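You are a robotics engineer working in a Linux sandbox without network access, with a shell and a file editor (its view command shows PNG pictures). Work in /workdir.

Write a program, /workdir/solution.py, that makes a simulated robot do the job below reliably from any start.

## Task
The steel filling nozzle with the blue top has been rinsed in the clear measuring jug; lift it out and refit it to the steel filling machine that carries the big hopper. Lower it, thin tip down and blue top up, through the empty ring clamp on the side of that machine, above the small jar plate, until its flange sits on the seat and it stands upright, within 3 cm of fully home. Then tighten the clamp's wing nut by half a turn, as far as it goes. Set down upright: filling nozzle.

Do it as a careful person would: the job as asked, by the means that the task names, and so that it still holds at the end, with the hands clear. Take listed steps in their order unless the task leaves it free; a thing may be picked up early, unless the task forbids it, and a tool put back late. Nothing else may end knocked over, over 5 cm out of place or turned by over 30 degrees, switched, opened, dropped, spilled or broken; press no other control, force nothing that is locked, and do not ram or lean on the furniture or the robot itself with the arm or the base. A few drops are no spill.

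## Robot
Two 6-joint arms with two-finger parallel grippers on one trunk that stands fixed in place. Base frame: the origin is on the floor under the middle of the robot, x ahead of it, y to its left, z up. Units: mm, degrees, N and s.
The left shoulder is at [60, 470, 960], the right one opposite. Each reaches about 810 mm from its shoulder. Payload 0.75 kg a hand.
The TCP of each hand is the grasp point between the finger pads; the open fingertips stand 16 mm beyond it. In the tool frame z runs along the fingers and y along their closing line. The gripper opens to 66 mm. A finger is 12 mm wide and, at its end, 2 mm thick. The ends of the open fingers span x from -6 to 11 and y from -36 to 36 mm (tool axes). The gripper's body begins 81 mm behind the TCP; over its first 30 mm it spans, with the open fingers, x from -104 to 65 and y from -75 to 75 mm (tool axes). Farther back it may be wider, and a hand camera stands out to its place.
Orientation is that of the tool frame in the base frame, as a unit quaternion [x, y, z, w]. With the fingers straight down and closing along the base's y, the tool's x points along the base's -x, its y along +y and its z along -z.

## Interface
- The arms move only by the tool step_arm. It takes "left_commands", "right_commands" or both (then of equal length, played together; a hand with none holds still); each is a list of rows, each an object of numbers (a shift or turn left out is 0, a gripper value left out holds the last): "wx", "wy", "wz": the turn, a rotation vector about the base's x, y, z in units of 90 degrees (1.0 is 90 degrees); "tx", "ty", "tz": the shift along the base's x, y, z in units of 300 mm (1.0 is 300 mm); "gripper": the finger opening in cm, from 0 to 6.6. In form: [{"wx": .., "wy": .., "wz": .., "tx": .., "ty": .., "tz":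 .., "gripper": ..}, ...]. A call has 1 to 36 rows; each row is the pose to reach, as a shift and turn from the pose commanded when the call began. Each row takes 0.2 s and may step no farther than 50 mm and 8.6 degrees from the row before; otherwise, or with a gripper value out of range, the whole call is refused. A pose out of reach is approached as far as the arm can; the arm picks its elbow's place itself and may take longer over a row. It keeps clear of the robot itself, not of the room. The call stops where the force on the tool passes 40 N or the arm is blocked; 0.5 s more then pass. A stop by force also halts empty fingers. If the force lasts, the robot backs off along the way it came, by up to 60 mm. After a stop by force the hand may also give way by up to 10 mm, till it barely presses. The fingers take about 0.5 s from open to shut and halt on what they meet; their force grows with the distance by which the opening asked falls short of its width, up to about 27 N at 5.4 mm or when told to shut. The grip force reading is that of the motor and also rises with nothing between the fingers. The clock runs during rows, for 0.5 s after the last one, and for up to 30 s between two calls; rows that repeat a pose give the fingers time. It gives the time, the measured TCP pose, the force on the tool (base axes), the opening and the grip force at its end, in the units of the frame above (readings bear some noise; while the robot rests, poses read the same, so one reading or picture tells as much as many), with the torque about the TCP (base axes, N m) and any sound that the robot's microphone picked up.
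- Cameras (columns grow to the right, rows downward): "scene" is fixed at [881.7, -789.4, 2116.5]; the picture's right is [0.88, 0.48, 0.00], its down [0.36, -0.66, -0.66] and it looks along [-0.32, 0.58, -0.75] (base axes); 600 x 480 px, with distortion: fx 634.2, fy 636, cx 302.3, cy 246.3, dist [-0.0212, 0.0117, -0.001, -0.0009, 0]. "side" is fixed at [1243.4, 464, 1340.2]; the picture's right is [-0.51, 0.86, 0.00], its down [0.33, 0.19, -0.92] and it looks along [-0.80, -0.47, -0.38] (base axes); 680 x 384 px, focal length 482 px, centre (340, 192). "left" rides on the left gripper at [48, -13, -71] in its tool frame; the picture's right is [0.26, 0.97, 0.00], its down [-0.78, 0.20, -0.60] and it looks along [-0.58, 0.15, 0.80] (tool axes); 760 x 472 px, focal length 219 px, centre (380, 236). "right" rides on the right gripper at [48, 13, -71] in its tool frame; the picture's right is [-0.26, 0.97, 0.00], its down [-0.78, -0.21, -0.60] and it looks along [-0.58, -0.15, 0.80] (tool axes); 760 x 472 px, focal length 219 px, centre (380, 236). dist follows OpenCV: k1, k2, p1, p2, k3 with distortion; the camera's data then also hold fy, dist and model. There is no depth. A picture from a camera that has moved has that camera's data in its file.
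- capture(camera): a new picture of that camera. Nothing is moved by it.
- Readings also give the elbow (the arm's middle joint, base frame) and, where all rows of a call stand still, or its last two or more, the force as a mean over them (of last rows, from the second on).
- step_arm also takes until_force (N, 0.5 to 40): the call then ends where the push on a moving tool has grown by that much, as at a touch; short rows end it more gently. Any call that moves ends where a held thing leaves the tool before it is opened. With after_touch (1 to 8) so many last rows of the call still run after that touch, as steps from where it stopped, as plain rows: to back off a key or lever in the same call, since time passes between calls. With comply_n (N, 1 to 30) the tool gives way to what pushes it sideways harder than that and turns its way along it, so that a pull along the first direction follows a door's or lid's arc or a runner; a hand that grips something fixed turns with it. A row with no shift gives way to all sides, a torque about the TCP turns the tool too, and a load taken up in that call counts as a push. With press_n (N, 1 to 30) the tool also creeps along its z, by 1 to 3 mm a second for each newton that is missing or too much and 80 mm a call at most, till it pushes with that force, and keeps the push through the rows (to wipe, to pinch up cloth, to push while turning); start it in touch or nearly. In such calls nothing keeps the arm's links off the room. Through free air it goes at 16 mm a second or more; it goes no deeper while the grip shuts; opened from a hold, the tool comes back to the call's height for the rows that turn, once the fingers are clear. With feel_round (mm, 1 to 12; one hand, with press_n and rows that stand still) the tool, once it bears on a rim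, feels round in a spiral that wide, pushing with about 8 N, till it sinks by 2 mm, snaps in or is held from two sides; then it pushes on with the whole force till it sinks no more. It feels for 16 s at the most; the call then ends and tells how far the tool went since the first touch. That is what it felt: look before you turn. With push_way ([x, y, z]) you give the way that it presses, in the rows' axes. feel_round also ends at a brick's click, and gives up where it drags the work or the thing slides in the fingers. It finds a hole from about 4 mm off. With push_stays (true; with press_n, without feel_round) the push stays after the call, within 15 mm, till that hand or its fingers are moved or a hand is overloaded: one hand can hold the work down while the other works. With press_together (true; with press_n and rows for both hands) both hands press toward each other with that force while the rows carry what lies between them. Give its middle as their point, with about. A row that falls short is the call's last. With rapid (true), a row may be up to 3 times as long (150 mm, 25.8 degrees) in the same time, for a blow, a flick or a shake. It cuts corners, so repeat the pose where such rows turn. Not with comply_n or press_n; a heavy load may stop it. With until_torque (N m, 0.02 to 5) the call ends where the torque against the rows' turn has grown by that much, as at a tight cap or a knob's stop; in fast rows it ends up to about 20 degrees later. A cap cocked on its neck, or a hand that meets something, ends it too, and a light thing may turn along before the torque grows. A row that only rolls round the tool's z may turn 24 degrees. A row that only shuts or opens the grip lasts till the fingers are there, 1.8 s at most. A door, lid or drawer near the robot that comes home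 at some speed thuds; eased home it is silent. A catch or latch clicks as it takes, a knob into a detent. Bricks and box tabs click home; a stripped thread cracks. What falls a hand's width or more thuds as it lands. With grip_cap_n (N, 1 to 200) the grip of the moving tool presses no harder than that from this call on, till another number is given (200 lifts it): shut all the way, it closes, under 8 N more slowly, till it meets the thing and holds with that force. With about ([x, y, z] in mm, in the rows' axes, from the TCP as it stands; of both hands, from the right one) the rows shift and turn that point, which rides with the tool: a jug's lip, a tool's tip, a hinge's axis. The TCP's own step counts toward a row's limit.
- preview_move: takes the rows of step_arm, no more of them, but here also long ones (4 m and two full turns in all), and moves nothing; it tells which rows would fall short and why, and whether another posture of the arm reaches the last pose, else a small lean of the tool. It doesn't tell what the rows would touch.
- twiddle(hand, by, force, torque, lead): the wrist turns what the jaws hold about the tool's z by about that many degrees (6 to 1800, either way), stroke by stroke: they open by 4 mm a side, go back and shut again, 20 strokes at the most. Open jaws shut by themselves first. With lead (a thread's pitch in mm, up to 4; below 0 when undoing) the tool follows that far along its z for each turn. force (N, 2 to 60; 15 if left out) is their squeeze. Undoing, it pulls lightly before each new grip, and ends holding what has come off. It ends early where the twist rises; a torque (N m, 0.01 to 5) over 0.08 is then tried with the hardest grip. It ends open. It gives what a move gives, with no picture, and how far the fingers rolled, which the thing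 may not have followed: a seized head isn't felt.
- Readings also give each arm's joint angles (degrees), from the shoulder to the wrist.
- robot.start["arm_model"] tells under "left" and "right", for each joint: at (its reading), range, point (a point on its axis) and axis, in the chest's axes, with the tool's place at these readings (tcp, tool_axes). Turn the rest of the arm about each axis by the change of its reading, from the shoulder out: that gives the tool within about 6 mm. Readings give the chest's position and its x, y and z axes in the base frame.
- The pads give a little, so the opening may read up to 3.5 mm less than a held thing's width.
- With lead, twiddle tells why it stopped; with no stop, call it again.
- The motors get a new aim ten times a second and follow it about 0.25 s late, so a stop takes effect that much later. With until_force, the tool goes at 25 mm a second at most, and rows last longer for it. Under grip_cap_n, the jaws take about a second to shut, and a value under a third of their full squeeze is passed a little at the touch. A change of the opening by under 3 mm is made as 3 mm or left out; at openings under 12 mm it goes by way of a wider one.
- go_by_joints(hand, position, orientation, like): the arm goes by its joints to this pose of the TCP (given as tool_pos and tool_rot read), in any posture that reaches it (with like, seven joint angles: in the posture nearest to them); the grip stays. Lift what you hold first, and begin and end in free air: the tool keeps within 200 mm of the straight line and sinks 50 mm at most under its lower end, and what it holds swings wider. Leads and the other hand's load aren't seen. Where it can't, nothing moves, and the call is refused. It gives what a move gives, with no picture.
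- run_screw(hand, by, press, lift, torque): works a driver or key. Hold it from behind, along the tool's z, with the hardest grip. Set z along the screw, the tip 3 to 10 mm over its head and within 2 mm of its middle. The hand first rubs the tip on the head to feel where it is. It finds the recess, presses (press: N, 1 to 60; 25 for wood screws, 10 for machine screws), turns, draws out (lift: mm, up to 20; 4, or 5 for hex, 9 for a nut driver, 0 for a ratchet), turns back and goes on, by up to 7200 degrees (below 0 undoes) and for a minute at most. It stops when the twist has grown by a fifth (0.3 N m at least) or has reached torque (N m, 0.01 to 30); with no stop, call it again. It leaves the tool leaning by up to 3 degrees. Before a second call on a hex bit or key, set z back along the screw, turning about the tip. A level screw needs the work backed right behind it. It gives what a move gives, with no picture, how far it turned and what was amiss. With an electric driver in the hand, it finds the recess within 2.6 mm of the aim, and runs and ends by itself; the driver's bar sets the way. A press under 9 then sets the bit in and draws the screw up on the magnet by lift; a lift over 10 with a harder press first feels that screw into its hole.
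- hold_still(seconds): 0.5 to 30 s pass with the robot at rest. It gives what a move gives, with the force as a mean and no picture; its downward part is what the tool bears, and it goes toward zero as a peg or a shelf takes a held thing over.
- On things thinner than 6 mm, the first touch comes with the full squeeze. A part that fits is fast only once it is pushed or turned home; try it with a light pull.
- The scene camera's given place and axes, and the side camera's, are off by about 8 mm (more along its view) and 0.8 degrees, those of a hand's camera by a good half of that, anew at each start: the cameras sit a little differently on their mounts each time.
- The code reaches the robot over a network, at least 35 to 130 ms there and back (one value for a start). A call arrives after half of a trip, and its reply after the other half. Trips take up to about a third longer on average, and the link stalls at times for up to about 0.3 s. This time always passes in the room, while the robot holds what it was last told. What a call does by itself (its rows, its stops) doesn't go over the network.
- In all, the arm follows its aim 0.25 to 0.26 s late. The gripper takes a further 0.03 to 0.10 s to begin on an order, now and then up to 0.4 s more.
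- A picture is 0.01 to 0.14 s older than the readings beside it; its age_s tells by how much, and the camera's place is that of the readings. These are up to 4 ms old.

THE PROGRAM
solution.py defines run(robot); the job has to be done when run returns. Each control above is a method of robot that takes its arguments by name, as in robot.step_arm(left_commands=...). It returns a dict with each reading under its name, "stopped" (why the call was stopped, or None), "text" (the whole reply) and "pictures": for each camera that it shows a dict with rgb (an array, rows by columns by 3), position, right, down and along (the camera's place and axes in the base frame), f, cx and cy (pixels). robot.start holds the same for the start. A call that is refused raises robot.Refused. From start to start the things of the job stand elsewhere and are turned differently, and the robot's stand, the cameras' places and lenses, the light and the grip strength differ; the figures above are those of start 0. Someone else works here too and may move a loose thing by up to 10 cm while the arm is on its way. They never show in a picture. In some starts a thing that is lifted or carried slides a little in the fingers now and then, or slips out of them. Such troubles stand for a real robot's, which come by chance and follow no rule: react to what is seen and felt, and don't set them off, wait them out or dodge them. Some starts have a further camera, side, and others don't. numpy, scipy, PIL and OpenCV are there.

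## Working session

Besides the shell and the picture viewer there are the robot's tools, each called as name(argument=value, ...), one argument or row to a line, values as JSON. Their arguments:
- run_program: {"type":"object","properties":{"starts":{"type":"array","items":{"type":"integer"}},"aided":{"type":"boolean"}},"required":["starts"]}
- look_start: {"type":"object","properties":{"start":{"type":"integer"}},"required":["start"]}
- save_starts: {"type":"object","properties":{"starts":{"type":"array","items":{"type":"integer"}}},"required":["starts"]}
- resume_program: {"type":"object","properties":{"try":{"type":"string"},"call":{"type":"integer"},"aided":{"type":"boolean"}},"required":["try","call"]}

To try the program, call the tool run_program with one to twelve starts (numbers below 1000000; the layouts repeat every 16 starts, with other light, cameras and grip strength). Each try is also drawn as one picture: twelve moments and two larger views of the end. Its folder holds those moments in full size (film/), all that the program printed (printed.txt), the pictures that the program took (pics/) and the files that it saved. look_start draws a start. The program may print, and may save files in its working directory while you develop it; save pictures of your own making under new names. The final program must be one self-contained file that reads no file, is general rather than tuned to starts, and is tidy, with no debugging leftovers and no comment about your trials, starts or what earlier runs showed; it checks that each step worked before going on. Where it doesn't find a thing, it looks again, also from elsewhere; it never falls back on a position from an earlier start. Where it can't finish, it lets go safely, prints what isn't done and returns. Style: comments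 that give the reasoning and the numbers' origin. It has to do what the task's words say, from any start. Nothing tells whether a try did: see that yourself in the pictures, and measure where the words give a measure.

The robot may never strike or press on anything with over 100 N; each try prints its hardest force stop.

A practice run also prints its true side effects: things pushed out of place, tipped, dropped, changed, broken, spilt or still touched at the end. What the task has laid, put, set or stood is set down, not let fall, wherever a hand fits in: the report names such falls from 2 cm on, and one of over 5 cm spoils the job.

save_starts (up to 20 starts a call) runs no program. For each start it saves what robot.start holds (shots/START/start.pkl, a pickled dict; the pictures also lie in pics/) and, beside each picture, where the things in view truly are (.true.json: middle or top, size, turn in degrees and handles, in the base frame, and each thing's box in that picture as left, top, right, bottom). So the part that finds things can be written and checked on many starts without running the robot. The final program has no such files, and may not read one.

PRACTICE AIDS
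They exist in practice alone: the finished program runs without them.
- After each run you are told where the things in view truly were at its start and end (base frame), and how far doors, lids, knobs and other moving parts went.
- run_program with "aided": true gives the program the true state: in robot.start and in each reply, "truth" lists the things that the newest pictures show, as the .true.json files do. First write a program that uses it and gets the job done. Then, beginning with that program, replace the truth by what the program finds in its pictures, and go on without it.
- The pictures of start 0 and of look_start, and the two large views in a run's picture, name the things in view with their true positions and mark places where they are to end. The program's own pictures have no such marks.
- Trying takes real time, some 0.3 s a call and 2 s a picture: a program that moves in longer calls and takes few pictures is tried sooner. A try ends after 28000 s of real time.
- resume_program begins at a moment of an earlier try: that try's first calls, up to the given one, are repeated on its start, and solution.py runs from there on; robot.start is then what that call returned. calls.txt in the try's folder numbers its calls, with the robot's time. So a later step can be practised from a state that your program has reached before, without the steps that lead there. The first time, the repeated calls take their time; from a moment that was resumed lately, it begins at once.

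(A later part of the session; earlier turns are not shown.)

```bash
cd /workdir && cat build.sh && wc -l src/*.py && cat src/p1_vision.py
```

```text
#!/bin/sh
cd /workdir; cat src/p1_vision.py src/p2_arm.py src/${1:-p3_job}.py src/dev.py > solution.py; python3 -c "import solution"
   99 src/dev.py
  464 src/p1_vision.py
  272 src/p2_arm.py
  495 src/p3_job.py
   51 src/x1.py
   64 src/x2.py
   25 src/x3.py
   18 src/x4.py
   36 src/x5.py
   20 src/x6.py
 1544 total
"""Lifts the filling nozzle out of the jug, seats it in the machine's ring clamp and tightens the wing nut.

The hand works level, with its camera on top: that camera then sees the nozzle, and the ring under it, between
the fingers. Things are measured by fitting their outlines to the edges in a picture. The room's upright and
level edges tell how the camera is truly turned, and from that the arm learns its joints' zero errors.
Units are mm and degrees, in the base frame.
"""
import cv2
import numpy as np
from scipy.spatial.transform import Rotation

UP = np.array([0.0, 0.0, 1.0])

# The sizes of the things are measured from close pictures of them.
NOZZLE_LENGTH = 232.0
CAP_RADIUS, CAP_HEIGHT = 14.3, 7.7
# Places on the machine count from the ring's middle, at the height of the wing nut's axis; x is along that axis.
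WING = np.array([-34.4, -48.3, 0.0])    # middle of the wing, a plate of 32 by 16 mm
HOPPER = np.array([100.0, 155.0, 0.0])  # the hopper's axis
BUTTON = np.array([-75.0, 160.0, -70.0])
RING_TOP, SEAT = 10.0, -4.0
BENCH = -175.0
JUG_RADIUS, JUG_DEPTH = 60.0, 141.0
CAP_IN_JUG = 61.0                       # the cap's top while the nozzle stands in the jug
CAP_AT_HOME = 124.0                     # and with the flange on the seat
CAP_ON_RING = 134.0                     # and with the flange on the ring's top


class Unfinished(Exception):
    """A step can't be done; the message says what is amiss."""


# ---------------------------------------------------------------- geometry

def unit(v):
    return v / np.linalg.norm(v, axis=-1, keepdims=True)


def turn(degrees):
    """The rotation matrix of a rotation vector."""
    return Rotation.from_rotvec(np.radians(degrees)).as_matrix()


def turn_between(old, new):
    """The rotation vector that takes one orientation to another."""
    return np.degrees(Rotation.from_matrix(new @ old.T).as_rotvec())


def angle_between(a, b):
    return np.degrees(np.arccos(np.clip(np.sum(unit(a) * unit(b), -1), -1, 1)))


def swing(a, b):
    """The least rotation that takes direction a to direction b."""
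    return turn(unit(np.cross(a, b) + 1e-12) * angle_between(a, b))


def bearing(v):
    return np.degrees(np.arctan2(v[1], v[0]))


def hand_pose(heading, pitch=0.0, roll=0.0):
    """Tool axes with the fingers along the heading, pitch below level; at roll 0 the camera is on top."""
    level = np.array([[0, 0, 1.0], [0, -1, 0], [1, 0, 0]])
    return Rotation.from_euler('ZYX', [heading, pitch, roll], degrees=True).as_matrix() @ level


def grid(*axes):
    return np.stack(np.meshgrid(*axes, indexing='ij'), -1).reshape(-1, len(axes))


def span(reach, step):
    return step * np.arange(-round(reach / step), round(reach / step) + 1)


def directions(middle, reach, step):
    """Directions spread evenly, step degrees apart, up to reach degrees from the middle one."""
    i = np.arange(max(1, int(2 * np.pi * (1 - np.cos(np.radians(reach))) / np.radians(step) ** 2)))
    z = 1 - i * np.radians(step) ** 2 / (2 * np.pi)
    around, r = i * np.pi * (3 - np.sqrt(5)), np.sqrt(1 - z * z)    # the golden angle
    return np.c_[r * np.cos(around), r * np.sin(around), z] @ swing(UP, middle).T


# ---------------------------------------------------------------- pictures

class View:
    """A picture and its camera; the columns of axes are right, down and along."""

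    def __init__(self, picture):
        self.pos = np.array(picture['position'], float)
        self.axes = Rotation.from_matrix(np.array([picture[k] for k in ('right', 'down', 'along')]).T).as_matrix()
        self.lens = np.array([[picture['f'], 0, picture['cx'] - 0.5],
                              [0, picture.get('fy', picture['f']), picture['cy'] - 0.5], [0, 0, 1]])
        self.dist = np.array(picture.get('dist', np.zeros(5)), float)
        self.rgb = np.asarray(picture['rgb'], np.float32)
        self.grey = cv2.cvtColor(self.rgb, cv2.COLOR_RGB2GRAY)

    def project(self, points):
        c = (points - self.pos) @ self.axes
        depth = np.maximum(c[..., 2], 1e-3)
        x, y = c[..., 0] / depth, c[..., 1] / depth
        if self.dist.any():
            k1, k2, p1, p2, k3 = self.dist
            r2 = np.minimum(x * x + y * y, 1.0)     # the lens model holds only within the picture
            g = 1 + r2 * (k1 + r2 * (k2 + r2 * k3))
            x, y = x * g + 2 * p1 * x * y + p2 * (r2 + 2 * x * x), y * g + 2 * p2 * x * y + p1 * (r2 + 2 * y * y)
        return np.stack([x, y], -1) * self.lens.diagonal()[:2] + self.lens[:2, 2]

    def rays(self, pixels):
        pixels = np.asarray(pixels, float)
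        xy = cv2.undistortPoints(pixels.reshape(-1, 1, 2), self.lens, self.dist).reshape(-1, 2)
        return (unit(np.c_[xy, np.ones(len(xy))]) @ self.axes.T).reshape(pixels.shape[:-1] + (3,))

    def share_of(self, channel):
        """How far a colour outshines the other two, as a share of it: the same in dim and bright light."""
        others = np.delete(self.rgb, channel, 2).max(2)
        return (self.rgb[..., channel] - others) / (self.rgb[..., channel] + 20)


def room_axes(view, guesses):
    """The room's three edge directions as this view has them, and the inverse covariance of that turn.

    Each straight edge spans a plane with the camera, and that plane holds one of the three directions.
    """
    found = cv2.createLineSegmentDetector().detect(view.grey.astype(np.uint8))[0]
    ends = np.zeros((0, 2, 2)) if found is None else found.reshape(-1, 2, 2)
    length = np.linalg.norm(ends[:, 0] - ends[:, 1], axis=1)
    # The black fingers' long edges would outvote the room's.
    column, row = np.clip(ends.mean(1), 0, np.array(view.grey.shape[::-1]) - 1).astype(int).T
    darker_side = cv2.erode(cv2.blur(view.grey, (3, 3)), np.ones((5, 5)))[row, column]
    useful = (length > 14) & (darker_side > 0.45 * np.percentile(view.grey, 75))
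    ends, length = ends[useful], length[useful]
    if len(ends) < 30:
        return guesses[len(guesses) // 2], np.eye(3) * 1e-6
    rays = view.rays(ends)
    normal = unit(np.cross(rays[:, 0], rays[:, 1]))
    noise = np.hypot(0.5 / length, 0.004)           # half a pixel over the edge's length, in radians
    votes = np.exp(-0.5 * (np.abs(normal @ guesses).min(2) / np.hypot(noise, 0.008)) ** 2) @ np.minimum(length, 80)
    axes = guesses[votes.argmax()]
    for i in range(12):
        which = np.abs(normal @ axes).argmin(1)
        miss = np.sum(normal * axes.T[which], 1)
        spread = np.hypot(noise, 0.008 * 0.6 ** i)
        weight = np.exp(-0.5 * (miss / (2 * spread)) ** 2) / spread ** 2
        slope = np.radians(np.cross(axes.T[which], normal))
        information = slope.T @ (slope * weight[:, None]) + np.eye(3) * 1e-2
        axes = turn(-np.linalg.solve(information, slope.T @ (weight * miss))) @ axes
    return axes, information


def find_room(view):
    """The room's axes, x being the one nearest to the robot's. The bench and the machine stand square in it."""
    heading = bearing(room_axes(view, turn(grid(span(2, 1.0), span(2, 1.0), span(45, 1.0))))[0][:, 0])
    return turn(UP * heading * (abs(heading) > 3))      # a smaller turn is within the camera's own error


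def view_error(view, room, doubt):
    """The turn, of up to doubt degrees, that sets a view right, and its covariance."""
    steps = span(doubt, 1.0)
    axes, information = room_axes(view, turn(grid(steps, steps, steps)) @ room)
    return turn_between(axes, room), np.linalg.inv(information)


# ---------------------------------------------------------------- outlines
# An outline is a list of (points, sign). With sign 1 the picture is brighter to the left of the line's way,
# with -1 to its right; steel mirrors its surroundings, so its edges have sign 0: either side may be brighter.
# The shapes take one pose or a whole array of poses.

def line(a, b, pieces):
    return np.linspace(np.asarray(a, float), np.asarray(b, float), pieces + 1)


class Round:
    """A turned part as seen from an eye. Angles count from the side that faces the eye, to the right."""

    def __init__(self, origin, axis, eye):
        origin, axis = np.broadcast_arrays(origin, axis)
        self.eye_height = np.sum((eye - origin) * axis, -1, keepdims=True)
        across = eye - origin - self.eye_height * axis
        self.eye_distance = np.linalg.norm(across, axis=-1, keepdims=True)
        front = across / self.eye_distance
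        self.origin = origin[..., None, :]
        self.frame = np.stack([front, np.cross(axis, front), axis], -2)

    def points(self, radius, height, angle):
        angle = np.radians(angle)
        local = np.broadcast_arrays(radius * np.cos(angle), radius * np.sin(angle), height)
        return self.origin + np.stack(local, -1) @ self.frame

    def arc(self, radius, height, first, last, pieces):
        return self.points(radius, height, line(first, last, pieces))

    def flanks(self, upper, lower, pieces, sign=0):
        """Both sides of the cone between two circles, each given as (radius, height)."""
        radius, height = line(upper, lower, pieces).T
        at_eye = upper[0] + (lower[0] - upper[0]) * (self.eye_height - upper[1]) / (lower[1] - upper[1])
        angle = np.degrees(np.arccos(np.clip(at_eye / self.eye_distance, -1, 1)))
        return [(self.points(radius, height, angle), sign), (self.points(radius, height, -angle)[..., ::-1, :], sign)]


def nozzle_outline(top, axis, eye):
    """top is the middle of the cap's top, and axis points from the tip to it."""
    body = Round(top, axis, eye)
    crest = np.where(body.eye_height > 0, line(-100, -260, 16), line(-75, 75, 16))
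    cap = [(body.points(CAP_RADIUS - 0.6, -0.3, crest), 1), (body.arc(CAP_RADIUS, -CAP_HEIGHT, 65, -65, 16), 1),
           *body.flanks((CAP_RADIUS, -2), (CAP_RADIUS, -7), 6, 1)]
    label = [(body.arc(14, -17.3, -65, 65, 16), -1), (body.arc(14, -42.6, -55, 55, 12), 1),
             *body.flanks((14, -11), (14, -42), 8)]
    flange = [(body.arc(25, -124.8, -125, 125, 50), 0), (body.arc(13.7, -120.8, -60, 60, 8), 0)]
    return cap + label + flange + body.flanks((13.7, -75), (13.7, -115), 10)


def ring_outline(ring, eye):
    clamp = Round(ring, UP, eye)
    return [(clamp.arc(20.2, RING_TOP, 0, 360, 44), 0), (clamp.arc(30.85, 9.1, 0, 360, 56), 0),
            (clamp.arc(30.85, -11.3, -55, 55, 20), 0), (clamp.arc(9.3, SEAT, 70, 290, 20), 0)]


def wing_outline(ring, room):
    """The wing's rim; it lies flat at both ends of its half turn."""
    sides = [line([-8, -14, 0], [-8, 14, 0], 14), line([-6, -16, 0], [6, -16, 0], 6), line([-6, 16, 0], [6, 16, 0], 6),
             line([8, -14, 0], [8, -6, 0], 4), line([8, 6, 0], [8, 14, 0], 4)]
    return [(ring[..., None, :] + (WING + side) @ room.T, 0) for side in sides]


def machine_outline(ring, room, eye):
    hopper, clamp = Round(ring + room @ HOPPER, UP, eye), Round(ring, UP, eye)
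    turned = [(hopper.arc(104, 246, -90, 90, 14), 0), *hopper.flanks((99.5, 236), (99.5, 139), 7),
              *hopper.flanks((99.5, 134), (29, 34), 7), (hopper.arc(16, 279, 0, 360, 6), 0),
              (clamp.arc(20, RING_TOP, 0, 360, 12), 0), (clamp.arc(30.6, 9.1, 0, 360, 12), 0)]
    housing = [line([-130, 92, -84], [180, 92, -84], 10), line([-130, 92, -84], [-130, 440, -84], 10)]
    jar_plate = [line([-58, 58, -171], [-58, -58, -171], 4), line([-58, -58, -171], [58, -58, -171], 4),
                 line([58, -58, -171], [58, 58, -171], 4)]
    jar_guide = [line([34, -24, -157], [34, 22, -157], 5), line([-24, 34, -157], [22, 34, -157], 5)]
    return turned + [(ring[..., None, :] + edge @ room.T, 0) for edge in housing + jar_plate + jar_guide]


def finger_outline(opening):
    """The fingers' inner edges and ends, in the tool frame."""
    edges = [line([-21.0, 5.2, -39.6], [-2.3, 0.2, 13.8], 30), line([-0.3, 0, 15.4], [6.4, 0, 15.4], 8),
             line([8.1, 2.8, 14.1], [13.2, 12.3, -9.6], 20)]
    return [((edge + [0, opening / 2, 0]) * [1, side, 1], side) for side in (-1, 1) for edge in edges]


def trace(view, outline):
    """The middle of each piece of an outline in the picture, its normal there and its sign."""
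    counts = np.array([points.shape[-2] for points, _ in outline])
    points = np.concatenate([points for points, _ in outline], -2)
    first = np.delete(np.arange(counts.sum()), counts.cumsum() - 1)
    pixels = view.project(points)
    a, b = pixels[..., first, :], pixels[..., first + 1, :]
    return (a + b) / 2, unit(b - a + 1e-9)[..., ::-1] * [1, -1], np.repeat([sign for _, sign in outline], counts - 1)


class Edges:
    """Matches outlines with the edges of an image. A step of `faint` grey levels a pixel counts half."""

    def __init__(self, view, image, faint):
        self.view, self.image, self.faint = view, image.astype(np.float32), faint
        smooth = cv2.GaussianBlur(self.image, (0, 0), 0.7)
        gx, gy = (cv2.Sobel(smooth, cv2.CV_32F, i, 1 - i, scale=0.125) for i in (1, 0))
        power = gx * gx + gy * gy + faint ** 2
        # The edges' direction, and the same at double angle, which has no sign.
        self.field = np.dstack([gx / np.sqrt(power), gy / np.sqrt(power), (gx * gx - gy * gy) / power,
                                2 * gx * gy / power])

    def scores(self, shape, poses, blur):
        """How well the shape lies along edges, within about blur pixels, at each pose: 0 by chance, 1 at best."""
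        field = cv2.GaussianBlur(self.field, (0, 0), blur)
        result = []
        for part in np.array_split(poses, len(poses) // 1000 + 1):
            pixels, normal, sign = trace(self.view, shape(part))
            seen = cv2.remap(field, pixels.astype(np.float32), None, cv2.INTER_LINEAR)
            nx, ny = normal[..., 0], normal[..., 1]
            unsigned = seen[..., 2] * (nx * nx - ny * ny) + seen[..., 3] * 2 * nx * ny
            result.append(np.where(sign == 0, unsigned, sign * (seen[..., 0] * nx + seen[..., 1] * ny)).mean(1))
        return np.concatenate(result)

    def inside(self, pixels):
        return np.all((pixels > 3) & (pixels < np.array(self.image.shape[::-1]) - 4), 1)

    def nearest(self, pixels, normal, sign, reach):
        """The way along each normal to the best edge within reach, and a weight of 0 to 1 for its strength."""
        steps = span(reach + 2, 0.5)
        across = pixels[:, None] + steps[:, None] * normal[:, None]
        along = normal[:, None, ::-1] * [-1, 1]
        profile = np.mean([cv2.remap(self.image, (across + k * along).astype(np.float32), None, cv2.INTER_CUBIC,
                                     borderMode=cv2.BORDER_REPLICATE) for k in (-1, 0, 1)], 0)
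        slope = (profile[:, 4:] - profile[:, :-4]) / 2
        slope = np.where(sign[:, None] == 0, np.abs(slope), sign[:, None] * slope)
        before, here, after, steps = slope[:, :-2], slope[:, 1:-1], slope[:, 2:], steps[3:-3]
        peaks = (here > np.maximum(before, 0)) & (here >= after)
        merit = peaks * here / (np.abs(here) + 2 * self.faint) * np.exp(-(steps / reach) ** 2)
        best = np.arange(len(pixels)), merit.argmax(1)
        a, b, c = before[best], here[best], after[best]
        weight = self.inside(pixels) * peaks[best] * b * b / (b * b + self.faint ** 2)
        return np.where(weight > 0, steps[best[1]] + 0.25 * (a - c) / np.minimum(a - 2 * b + c, -1e-6), 0), weight

    def fit(self, shape, pose, spread, reach, expected=None):
        """Draws the shape onto the edges, from a pose that is up to reach pixels off.

        spread is how far each number may lie from the expected one. Gives the pose, and the share of the
        outline that lies on edges in the end.
        """
        pose, spread = np.array(pose, float), np.array(spread, float)
        expected = pose.copy() if expected is None else expected
        nudge = spread * 1e-3
        for reach in np.linspace(reach, 2, 7):
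            pixels, normal, sign = trace(self.view, shape(np.vstack([pose, pose + np.diag(nudge)])))
            miss, weight = self.nearest(pixels[0], normal[0], sign, reach)
            slope = np.sum((pixels[1:] - pixels[0]) * normal[0], -1).T / nudge
            step, noise = np.zeros(len(pose)), reach / 3
            for _ in range(5):      # pieces that are hidden, or lie on another edge, lose their say
                say = weight / (1 + ((miss - slope @ step) / noise) ** 2) ** 2 / noise ** 2
                step = np.linalg.solve(slope.T @ (slope * say[:, None]) + np.diag(spread ** -2),
                                       slope.T @ (say * miss) + (expected - pose) / spread ** 2)
            pose += step
        in_view = max(0.8, self.inside(pixels[0]).mean())       # a fifth may be cut off at no cost
        return pose, float(np.mean(weight * np.exp(-(miss - slope @ step) ** 2)) / in_view)

    def search(self, shape, poses, spread, blur, keep=4, bonus=0.0, expected=None):
        """Fits the shape from the best few of the poses, and gives the best fit."""
        order = np.argsort(-self.scores(shape, poses, blur) - bonus)[:keep]
        return max((self.fit(shape, poses[i], spread, 2 * blur + 1, expected) for i in order), key=lambda f: f[1])


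# ---------------------------------------------------------------- finding things

class Nozzle:
    """A pose of the nozzle, or an array of poses, and the share of its outline that was seen."""

    def __init__(self, top, axis, seen=0.0):
        self.top, self.axis, self.seen = top, axis, seen

    def below_top(self, depth):
        return self.top - depth * self.axis

    @property
    def tip(self):
        return self.below_top(NOZZLE_LENGTH)

    @property
    def lean(self):
        return angle_between(self.axis, UP)

    def moved(self, shift, rotation):
        return Nozzle(shift + rotation @ self.top, rotation @ self.axis, self.seen)


def cap_places(view, rim, axes, scales):
    """Where the cap's top lies, for each axis, if the rim of a blue patch is the cap's outline.

    The patch's width gives the distance, and its lower edge the height: glare may hide the upper edge.
    """
    rays = view.rays(rim)
    ahead = unit(rays.mean(0) - (axes @ rays.mean(0))[:, None] * axes)
    aside = np.cross(axes, ahead)
    around = np.arctan2(aside @ rays.T, ahead @ rays.T)
    middle = (around.max(1, keepdims=True) + around.min(1, keepdims=True)) / 2
    half = np.ptp(around, axis=1, keepdims=True) / 2 + 0.4 / view.lens[0, 0]    # the rim runs inside the edge
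    lowest = np.tan(np.arcsin(axes @ rays.T).min(1, keepdims=True))
    places = []
    for scale in scales:
        distance = scale * CAP_RADIUS / np.sin(half)
        places.append(view.pos + distance * (np.cos(middle) * ahead + np.sin(middle) * aside)
                      + ((distance - CAP_RADIUS) * lowest + CAP_HEIGHT) * axes)
    return np.concatenate(places), np.tile(axes, (len(scales), 1))


def blue_patches(view):
    """The rims of the blue patches that are solid enough to be the cap, each with its width in pixels."""
    blue = cv2.GaussianBlur(view.rgb[..., 2] - view.rgb[..., :2].max(2), (0, 0), 0.6)
    mask = cv2.GaussianBlur(view.share_of(2), (0, 0), 0.6) > 0.25           # the cap has 0.4 to 0.55
    _, labels, sizes, _ = cv2.connectedComponentsWithStats(mask.astype(np.uint8))
    for label in 1 + np.flatnonzero(sizes[1:, cv2.CC_STAT_AREA] > 12):
        patch = labels == label
        patch = (patch & (blue > 0.4 * np.median(blue[patch]))).astype(np.uint8)    # mirror images are dimmer
        thickness = int(cv2.distanceTransform(patch, cv2.DIST_L2, 3).max() * 0.4) * 2 + 1
        patch = cv2.morphologyEx(patch, cv2.MORPH_OPEN,     # cuts off blue things in the background
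                                 cv2.getStructuringElement(cv2.MORPH_ELLIPSE, (thickness, thickness)))
        for part in cv2.findContours(patch, cv2.RETR_EXTERNAL, cv2.CHAIN_APPROX_NONE)[0]:
            rim = cv2.convexHull(part)
            width = max(cv2.minAreaRect(rim)[1])
            if width >= 5 and cv2.contourArea(part) > max(8, 0.4 * cv2.contourArea(rim)):
                yield rim[:, 0], width


def find_nozzle(view, likely, axis, lean, top=None):
    """What looks most like the nozzle, in a pose that likely() allows and with its axis within lean degrees.

    It is sought at each blue patch, and round an expected top: a slide in the fingers takes it down along its
    axis, and toward the camera.
    """
    blue = view.rgb[..., 2] - view.rgb[..., :2].mean(2)
    edges = Edges(view, view.grey - 1.5 * np.maximum(blue - 20, 0), 6.0)    # the cap is darker than all else

    def shape(pose):
        return nozzle_outline(pose[..., :3], unit(pose[..., 3:]), view.pos)

    starts = []
    for rim, width in blue_patches(view):
        # The flange is 4.5 cap widths from the top: steps that move it by about 5 px, or less.
        axes = directions(axis, lean, np.clip(80 / width, 1.5 + lean / 60, 5))
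        starts.append((np.hstack(cap_places(view, rim, axes, 1 + span(1.5, 0.75) / width)), width))
    if top is not None:
        toward = Round(top, axis, view.pos).frame[0]
        ways = np.array([np.r_[-axis, 0, 0, 0], np.r_[toward, 0, 0, 0], np.r_[0, 0, 0, np.radians(toward)]])
        starts.append((np.r_[top, axis] + grid(range(-5, 50), range(-2, 15, 2), [0, 2, 4]) @ ways, 60))
    found = []
    for poses, width in starts:
        poses = poses[likely(Nozzle(poses[:, :3], poses[:, 3:]))]
        if len(poses):
            pose, seen = edges.search(shape, poses, [20, 20, 20, 0.1, 0.1, 0.1], np.clip(width / 25, 1, 2.5),
                                      keep=4 + int(lean / 5))
            found.append(Nozzle(pose[:3], unit(pose[3:]), seen))
    return max(filter(likely, found), key=lambda nozzle: nozzle.seen, default=Nozzle(top, axis))


def near(point, reach):
    return lambda nozzle: np.linalg.norm(nozzle.top - point, axis=-1) < reach


def find_machine(view, room):
    """The ring's place, from the whole machine's outline and its green button, and how sure that is."""
    edges = Edges(view, view.grey, 3.0)
    green = (view.share_of(1) > 0.2).astype(np.uint8)

    def shape(ring):
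        return machine_outline(ring, room, view.pos)

    def button(rings, slack):
        pixels = view.project(rings + room @ BUTTON).astype(np.float32)[:, None]
        return cv2.remap(cv2.dilate(green, np.ones((slack, slack))), pixels, None, cv2.INTER_NEAREST)[:, 0]

    # Wherever an arm could reach the ring, and this camera could see it.
    rings = grid(np.arange(340, 900, 18.0), np.arange(-900, 900, 18.0), np.arange(920, 1140, 24.0))
    rings = rings[np.all(np.abs(view.project(rings) - view.lens[:2, 2]) < view.lens[:2, 2], 1)][:32000]
    if not len(rings):
        return None, 0.0
    rings = rings[np.argsort(-edges.scores(shape, rings, 4.0) - 0.04 * button(rings, 11))[:40]]
    rings = (rings[:, None] + grid(*[span(12, 6.0)] * 3)).reshape(-1, 3)
    ring, seen = edges.search(shape, rings, [30] * 3, 1.5, bonus=0.08 * button(rings, 5))
    return ring, seen + 0.15 * button(ring[None], 5)[0]


def find_ring(view, room, guess, doubt, height_doubt):
    """The ring's place in a close view, and the share of its outline that was seen."""
    def shape(ring):
        return ring_outline(ring, view.pos) + wing_outline(ring, room)

    edges = Edges(view, view.grey, 4.0)
    step = np.linalg.norm(guess - view.pos) / view.lens[0, 0] * 3       # three pixels
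    rings = guess + grid(span(doubt, step), span(doubt, step), span(height_doubt, step))
    return edges.search(shape, rings, [doubt, doubt, height_doubt / 3], 1.5, keep=6, expected=guess)


def find_camera_shift(view, opening):
    """How far a hand's camera sits from its given place, from the fingers in a view given in the tool frame."""
    def shape(shift):
        return [(points - shift[..., None, :], sign) for points, sign in finger_outline(opening)]

    # On a log scale the black fingers stand out from a dim ground as well as from a bright one.
    edges = Edges(view, 60 * np.log(np.minimum(view.grey, 140) + 10), 8.0)
    return edges.search(shape, grid(*[span(14, 2.0)] * 3), [10] * 3, 3.0)
```

```bash
cd /workdir && cat src/p2_arm.py
```

```text
# ---------------------------------------------------------------- the arm

class Arm:
    """One arm, moved to true poses: it allows for its joints' zero errors and for their friction."""

    JOINTS = [0, 1, 3, 4, 5, 6]     # of the seven in the readings; the third is fixed
    ROW_SHIFT, ROW_TURN, ROWS = 45.0, 8.0, 36       # within step_arm's limits

    def __init__(self, robot, side, room):
        self.robot, self.side, self.room = robot, side, room
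        start, model = robot.start, robot.start['arm_model'][side]
        chest, origin = np.array(start['chest axes']).T, np.array(start['chest position'])
        self.model_angles = np.array(model['at'])[self.JOINTS]
        self.limits = np.array(model['range'])[self.JOINTS]
        self.pivots = np.array(model['point'])[self.JOINTS] @ chest.T + origin
        self.hinges = unit(np.array(model['axis'])[self.JOINTS] @ chest.T)
        self.model_pos = chest @ model['tcp'] + origin
        self.model_axes = Rotation.from_matrix(chest @ np.array(model['tool_axes']).T).as_matrix()
        self.shoulder = self.pivots[1]
        self.reach = np.linalg.norm(np.diff(self.pivots[[1, 2, 4]], axis=0), axis=1).sum()     # of the wrist
        self.hand_length = np.linalg.norm(self.model_pos - self.pivots[4])
        # Six zero errors, which together turn the hand by 2 to 6 degrees, and the camera's turn on its mount.
        self.errors = np.zeros(9)
        self.error_cov = np.diag([2.0] * 6 + [0.5] * 3) ** 2
        self.note(start)
        self.aim = self.read_pos, self.read_axes    # the commanded pose, from which rows count
        self.way = np.ones(6, int)                  # 1 where a joint last turned forward, else 0
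        self.bear(False)
        camera = View(start['pictures'][side])
        self.camera_given = (camera.pos - self.read_pos) @ self.read_axes
        self.camera_pos, self.camera_axes = self.camera_given, self.read_axes.T @ camera.axes
        self.camera_checked = 0.0
        self.start_view = self.place(start['pictures'][side])

    # ---- kinematics

    def forward(self, angles):
        """The tool's position and axes, and each joint's pivot and hinge, at these angles."""
        axes, shift, pivots, hinges = np.eye(3), np.zeros(3), [], []
        for pivot, hinge, spin in zip(self.pivots, self.hinges, turn(self.hinges * (angles - self.model_angles)[:, None])):
            pivots.append(axes @ pivot + shift)
            hinges.append(axes @ hinge)
            axes = axes @ spin
            shift = pivots[-1] - axes @ pivot
        return axes @ self.model_pos + shift, axes @ self.model_axes, np.array(pivots), np.array(hinges)

    def inverse(self, pos, axes, angles):
        """The angles for a pose, sought from the given ones, and by how many mm they miss it."""
        lever = 200.0       # a turn counts as the shift that it makes a hand's length away
        for _ in range(50):
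            at, at_axes, pivots, hinges = self.forward(angles)
            miss = np.r_[pos - at, lever * np.radians(turn_between(at_axes, axes))]
            if np.abs(miss).max() < 0.05:
                break
            slope = np.r_[np.cross(hinges, at - pivots).T, lever * hinges.T]
            step = np.degrees(slope.T @ np.linalg.solve(slope @ slope.T + 25 * np.eye(6), miss))
            angles = np.clip(angles + step * min(1, 25 / np.abs(step).max()), *self.limits.T)
        return angles, np.linalg.norm(miss)

    def postures(self, pos, axes):
        """The sets of angles that reach a pose with the elbow up, those with the wrist bent upward first."""
        waist = self.model_angles[0] + self.hinges[0, 2] * (bearing(pos - self.shoulder)
                                                             - bearing(self.pivots[4] - self.shoulder))
        found = []
        for wrist in grid([-135, -45, 45, 135], [-40, 40], [-100, 100]):
            angles, miss = self.inverse(pos, axes, np.r_[waist, 0, 90, wrist])
            if miss < 1 and not any(np.abs(angles - other).max() < 5 for other in found):
                found.append(angles)
        return sorted(found, key=lambda angles: angles[4])

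    def wrist_for(self, pos, axes):
        return pos - self.hand_length * axes[:, 2] - self.shoulder

    def slack(self, pos, axes):
        """How much farther the arm could stretch at a pose."""
        return self.reach - np.linalg.norm(self.wrist_for(pos, axes))

    def ease(self, pos, axes, bend):
        """How comfortably the arm holds its hand level at a pose: 1 is ample, and below 0 it can't.

        With the camera on top, the hand can't lie in the arm's own plane: its roll joint ends there. So the
        wrist stays bent to one side, to the left with bend 1 and to the right with -1.
        """
        wrist = self.wrist_for(pos, axes)
        bent = bend * ((bearing(axes[:, 2]) - bearing(wrist) + 180) % 360 - 180)
        return min(1, self.slack(pos, axes) / 40, (np.linalg.norm(wrist[:2]) - 130) / 130,
                   (bent - 6) / 14, (100 - bent) / 20)

    def roll_room(self, angles):
        """How far the last joint lets the hand roll clockwise from these angles."""
        forward = self.hinges[5] @ self.model_axes[:, 2] > 0
        return abs(self.limits[5, int(forward)] - angles[5])

    def line_to(self, angles, pos, axes, shares):
        """The angles along the straight way from these angles to a pose, or None if it leaves the arm's reach."""
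        first_pos, first_axes = self.forward(angles)[:2]
        spin, path = turn_between(first_axes, axes), []
        for share in shares:
            angles, miss = self.inverse(first_pos + share * (pos - first_pos), turn(share * spin) @ first_axes, angles)
            if miss > 2:
                return None
            path.append(angles)
        return path

    # ---- readings

    def note(self, reply):
        def reading(name):
            return np.array(reply[f'{self.side}_{name}'], float)

        self.read_pos, self.read_axes = reading('tool_pos'), Rotation.from_quat(reading('tool_rot')).as_matrix()
        # The pose is read more finely than the angles are.
        self.read_angles = self.inverse(self.read_pos, self.read_axes, reading('joint angles')[self.JOINTS])[0]
        self.opening, self.grip_force = float(reading('gripper_width')), float(reading('finger_force'))

    @property
    def angles(self):
        return self.read_angles + self.errors[:6]

    @property
    def pos(self):
        return self.forward(self.angles)[0]

    @property
    def axes(self):
        return self.forward(self.angles)[1]

    def pin(self, point):
        """A place as the arm saw it; unpin gives it back with all that was learnt of the errors since."""
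        return self.read_angles, (point - self.pos) @ self.axes

    def unpin(self, pin):
        pos, axes = self.forward(pin[0] + self.errors[:6])[:2]
        return pos + axes @ pin[1]

    # ---- the hand's camera

    def look(self):
        return self.place(self.robot.capture(camera=self.side)['pictures'][self.side])

    def place(self, picture):
        """The view from where the camera truly is. Its room edges refine the errors, by a Kalman step."""
        view = View(picture)
        # The arm creeps a little after a move; the picture's place is the later reading.
        self.read_pos = view.pos - self.read_axes @ self.camera_given
        self.read_angles = self.inverse(self.read_pos, self.read_axes, self.read_angles)[0]

        def mount():
            axes = turn(self.errors[6:]) @ self.camera_axes
            view.pos, view.axes = self.camera_pos, axes
            if self.camera_checked < 0.7 and self.opening > 60:
                shift, seen = find_camera_shift(view, self.opening)
                if seen > max(0.4, self.camera_checked):
                    self.camera_pos, self.camera_checked = self.camera_pos + shift, seen
            view.pos, view.axes = self.pos + self.axes @ self.camera_pos, self.axes @ axes

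        mount()
        self.error_cov += np.diag([0.05] * 6 + [0.0] * 3) ** 2      # the links' sag changes with the posture
        slope = np.c_[self.forward(self.angles)[3].T, self.axes]
        doubt = slope @ self.error_cov @ slope.T
        error, cov = view_error(view, self.room, np.clip(3 * np.sqrt(doubt.diagonal().max()), 2, 9))
        weight = np.linalg.inv(doubt + cov + np.eye(3) * 0.05 ** 2)
        if error @ weight @ error < 60:     # beyond that, other edges were taken for the room's
            gain = self.error_cov @ slope.T @ weight
            self.errors += gain @ error
            self.error_cov -= gain @ slope @ self.error_cov
        mount()
        return view

    # ---- moving

    def bear(self, loaded):
        """Takes note of a load that is taken up or put down; what was learnt of the friction no longer holds."""
        self.loaded, self.more_lead = loaded, np.zeros((2, 6))

    def lead(self, angles, way):
        """How far the command must run ahead of each joint to turn it that way.

        Measured: friction and weight add up while the shoulder or the elbow rises, and all but cancel while it
        sinks. The shoulder's share grows with the wrist's reach. The nozzle's weight bends both a little more.
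        """
        reach = np.linalg.norm((self.forward(angles)[2][4] - self.shoulder)[:2])
        usual = np.array([[-0.1, -0.0062 * reach, -0.8, -0.2, -0.2, -0.15], [0.1, -0.1, 0.05, 0.2, 0.2, 0.15]])
        return (usual + self.more_lead)[way, range(6)] + self.loaded * np.array([0, -0.6, -0.4, 0, 0, 0])

    def send(self, poses, opening=None, **options):
        """Commands these poses, as the motors read them, row by row. False if the arm was stopped."""
        for first in range(0, len(poses), self.ROWS):
            rows, part = [], poses[first:first + self.ROWS]
            for pos, axes in part:
                row = np.r_[(pos - self.aim[0]) / 300, turn_between(self.aim[1], axes) / 90]
                rows.append(dict(zip(('tx', 'ty', 'tz', 'wx', 'wy', 'wz'), row.tolist())))
                if opening is not None:
                    rows[-1]['gripper'] = opening / 10
            reply = self.robot.step_arm(**{self.side + '_commands': rows}, **options)
            self.note(reply)
            self.aim = part[-1]
            if reply['stopped'] or 'out of reach' in reply['text']:
                # The robot has reset the commanded pose; a move by the joints to where it stands makes it known.
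                self.swing_to(self.angles + self.lead(self.angles, self.way))
                return False
        return True

    def follow(self, path, learn=True):
        """Runs through these true angles, a row for each."""
        poses, before, moved = [self.aim], self.angles, np.zeros(6, bool)
        for i, angles in enumerate(path):
            # A joint changes its way only for a move that counts: 0.04 degrees is half a mm at arm's length.
            change = path[min(i + 2, len(path) - 1)] - before
            self.way = np.where(np.abs(change) > 0.04, change > 0, self.way)
            moved |= np.abs(change) > 0.04
            before = angles
            pos, axes = self.forward(angles - self.errors[:6] + self.lead(angles, self.way))[:2]
            shift, spin = pos - poses[-1][0], turn_between(poses[-1][1], axes)
            pieces = int(max(np.linalg.norm(shift) / self.ROW_SHIFT, np.linalg.norm(spin) / self.ROW_TURN)) + 1
            poses += [(pos - k / pieces * shift, turn(-k / pieces * spin) @ axes) for k in range(pieces - 1, -1, -1)]
        arrived = self.send(poses[1:] + poses[-1:])
        if learn and arrived:
            # The wrist's joints end up some 0.3 degrees off at random, so they learn more slowly.
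            more = moved * [0.5, 0.7, 0.7, 0.3, 0.4, 0.3] * np.clip(path[-1] - self.angles, -1, 1)
            self.more_lead[self.way, range(6)] = np.clip(self.more_lead[self.way, range(6)] + more, -1.5, 1.5)
        return arrived

    def go(self, pos, axes=None, speed=120.0, learn=True):
        """Moves straight to a pose, starting and ending gently; speed is the mean, in mm a second."""
        axes = self.axes if axes is None else axes
        for speed in (speed, speed / 2, speed / 3):     # in a stretched arm, mere friction can pass for a force
            way = max(np.linalg.norm(pos - self.pos), 4 * np.linalg.norm(turn_between(self.axes, axes)))
            time = np.linspace(0, 1, int(way / (0.2 * speed)) + 3)[1:]
            path = self.line_to(self.angles, pos, axes, time * time * (3 - 2 * time))
            if path is None:
                raise Unfinished('a pose is out of the arm\'s reach')
            if self.follow(path, learn):
                return
        raise Unfinished('the arm is blocked')

    def settle(self, pos, axes, within, point=(0, 0, 0), speed=60.0):
        """Moves to a pose and corrects till a point of the tool frame is within so many mm along x, y and z."""
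        for _ in range(5):
            self.go(pos, axes, speed)
            if np.linalg.norm((self.pos - pos + (self.axes - axes) @ point) / within) < 1:
                break

    def swing_to(self, angles):
        """Moves by the joints, as a change of the wrist's posture needs."""
        angles = angles - self.errors[:6]
        pos, axes = self.forward(angles)[:2]
        self.way = (angles > self.read_angles).astype(int)
        reply = self.robot.go_by_joints(hand=self.side, position=pos.tolist(), like=np.insert(angles, 2, 0).tolist(),
                                        orientation=Rotation.from_matrix(axes).as_quat().tolist())
        self.note(reply)
        self.aim = (self.read_pos, self.read_axes) if reply['stopped'] else (pos, axes)
        if reply['stopped']:
            raise Unfinished('the arm is blocked')

    def travel(self, pos, axes):
        """Takes the empty hand to a level pose high in free air; straight, if the wrist is in its posture."""
        postures = self.postures(pos, axes)
        if not postures:
            raise Unfinished('a pose is out of the arm\'s reach')
        path = self.line_to(self.angles, pos, axes, line(0, 1, 20))
        if self.angles[4] < 0 and path and np.abs(path[-1] - postures[0]).max() < 5:
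            self.go(pos, axes)
        else:
            self.swing_to(postures[0])

    def fingers(self, opening, squeeze=200):
        """Opens or shuts the fingers; the squeeze is in N, and 200 is all that they have."""
        if not any(self.send([self.aim] * 4, opening, grip_cap_n=squeeze) for _ in range(3)):   # a stop halts them
            raise Unfinished('the fingers are blocked')
```

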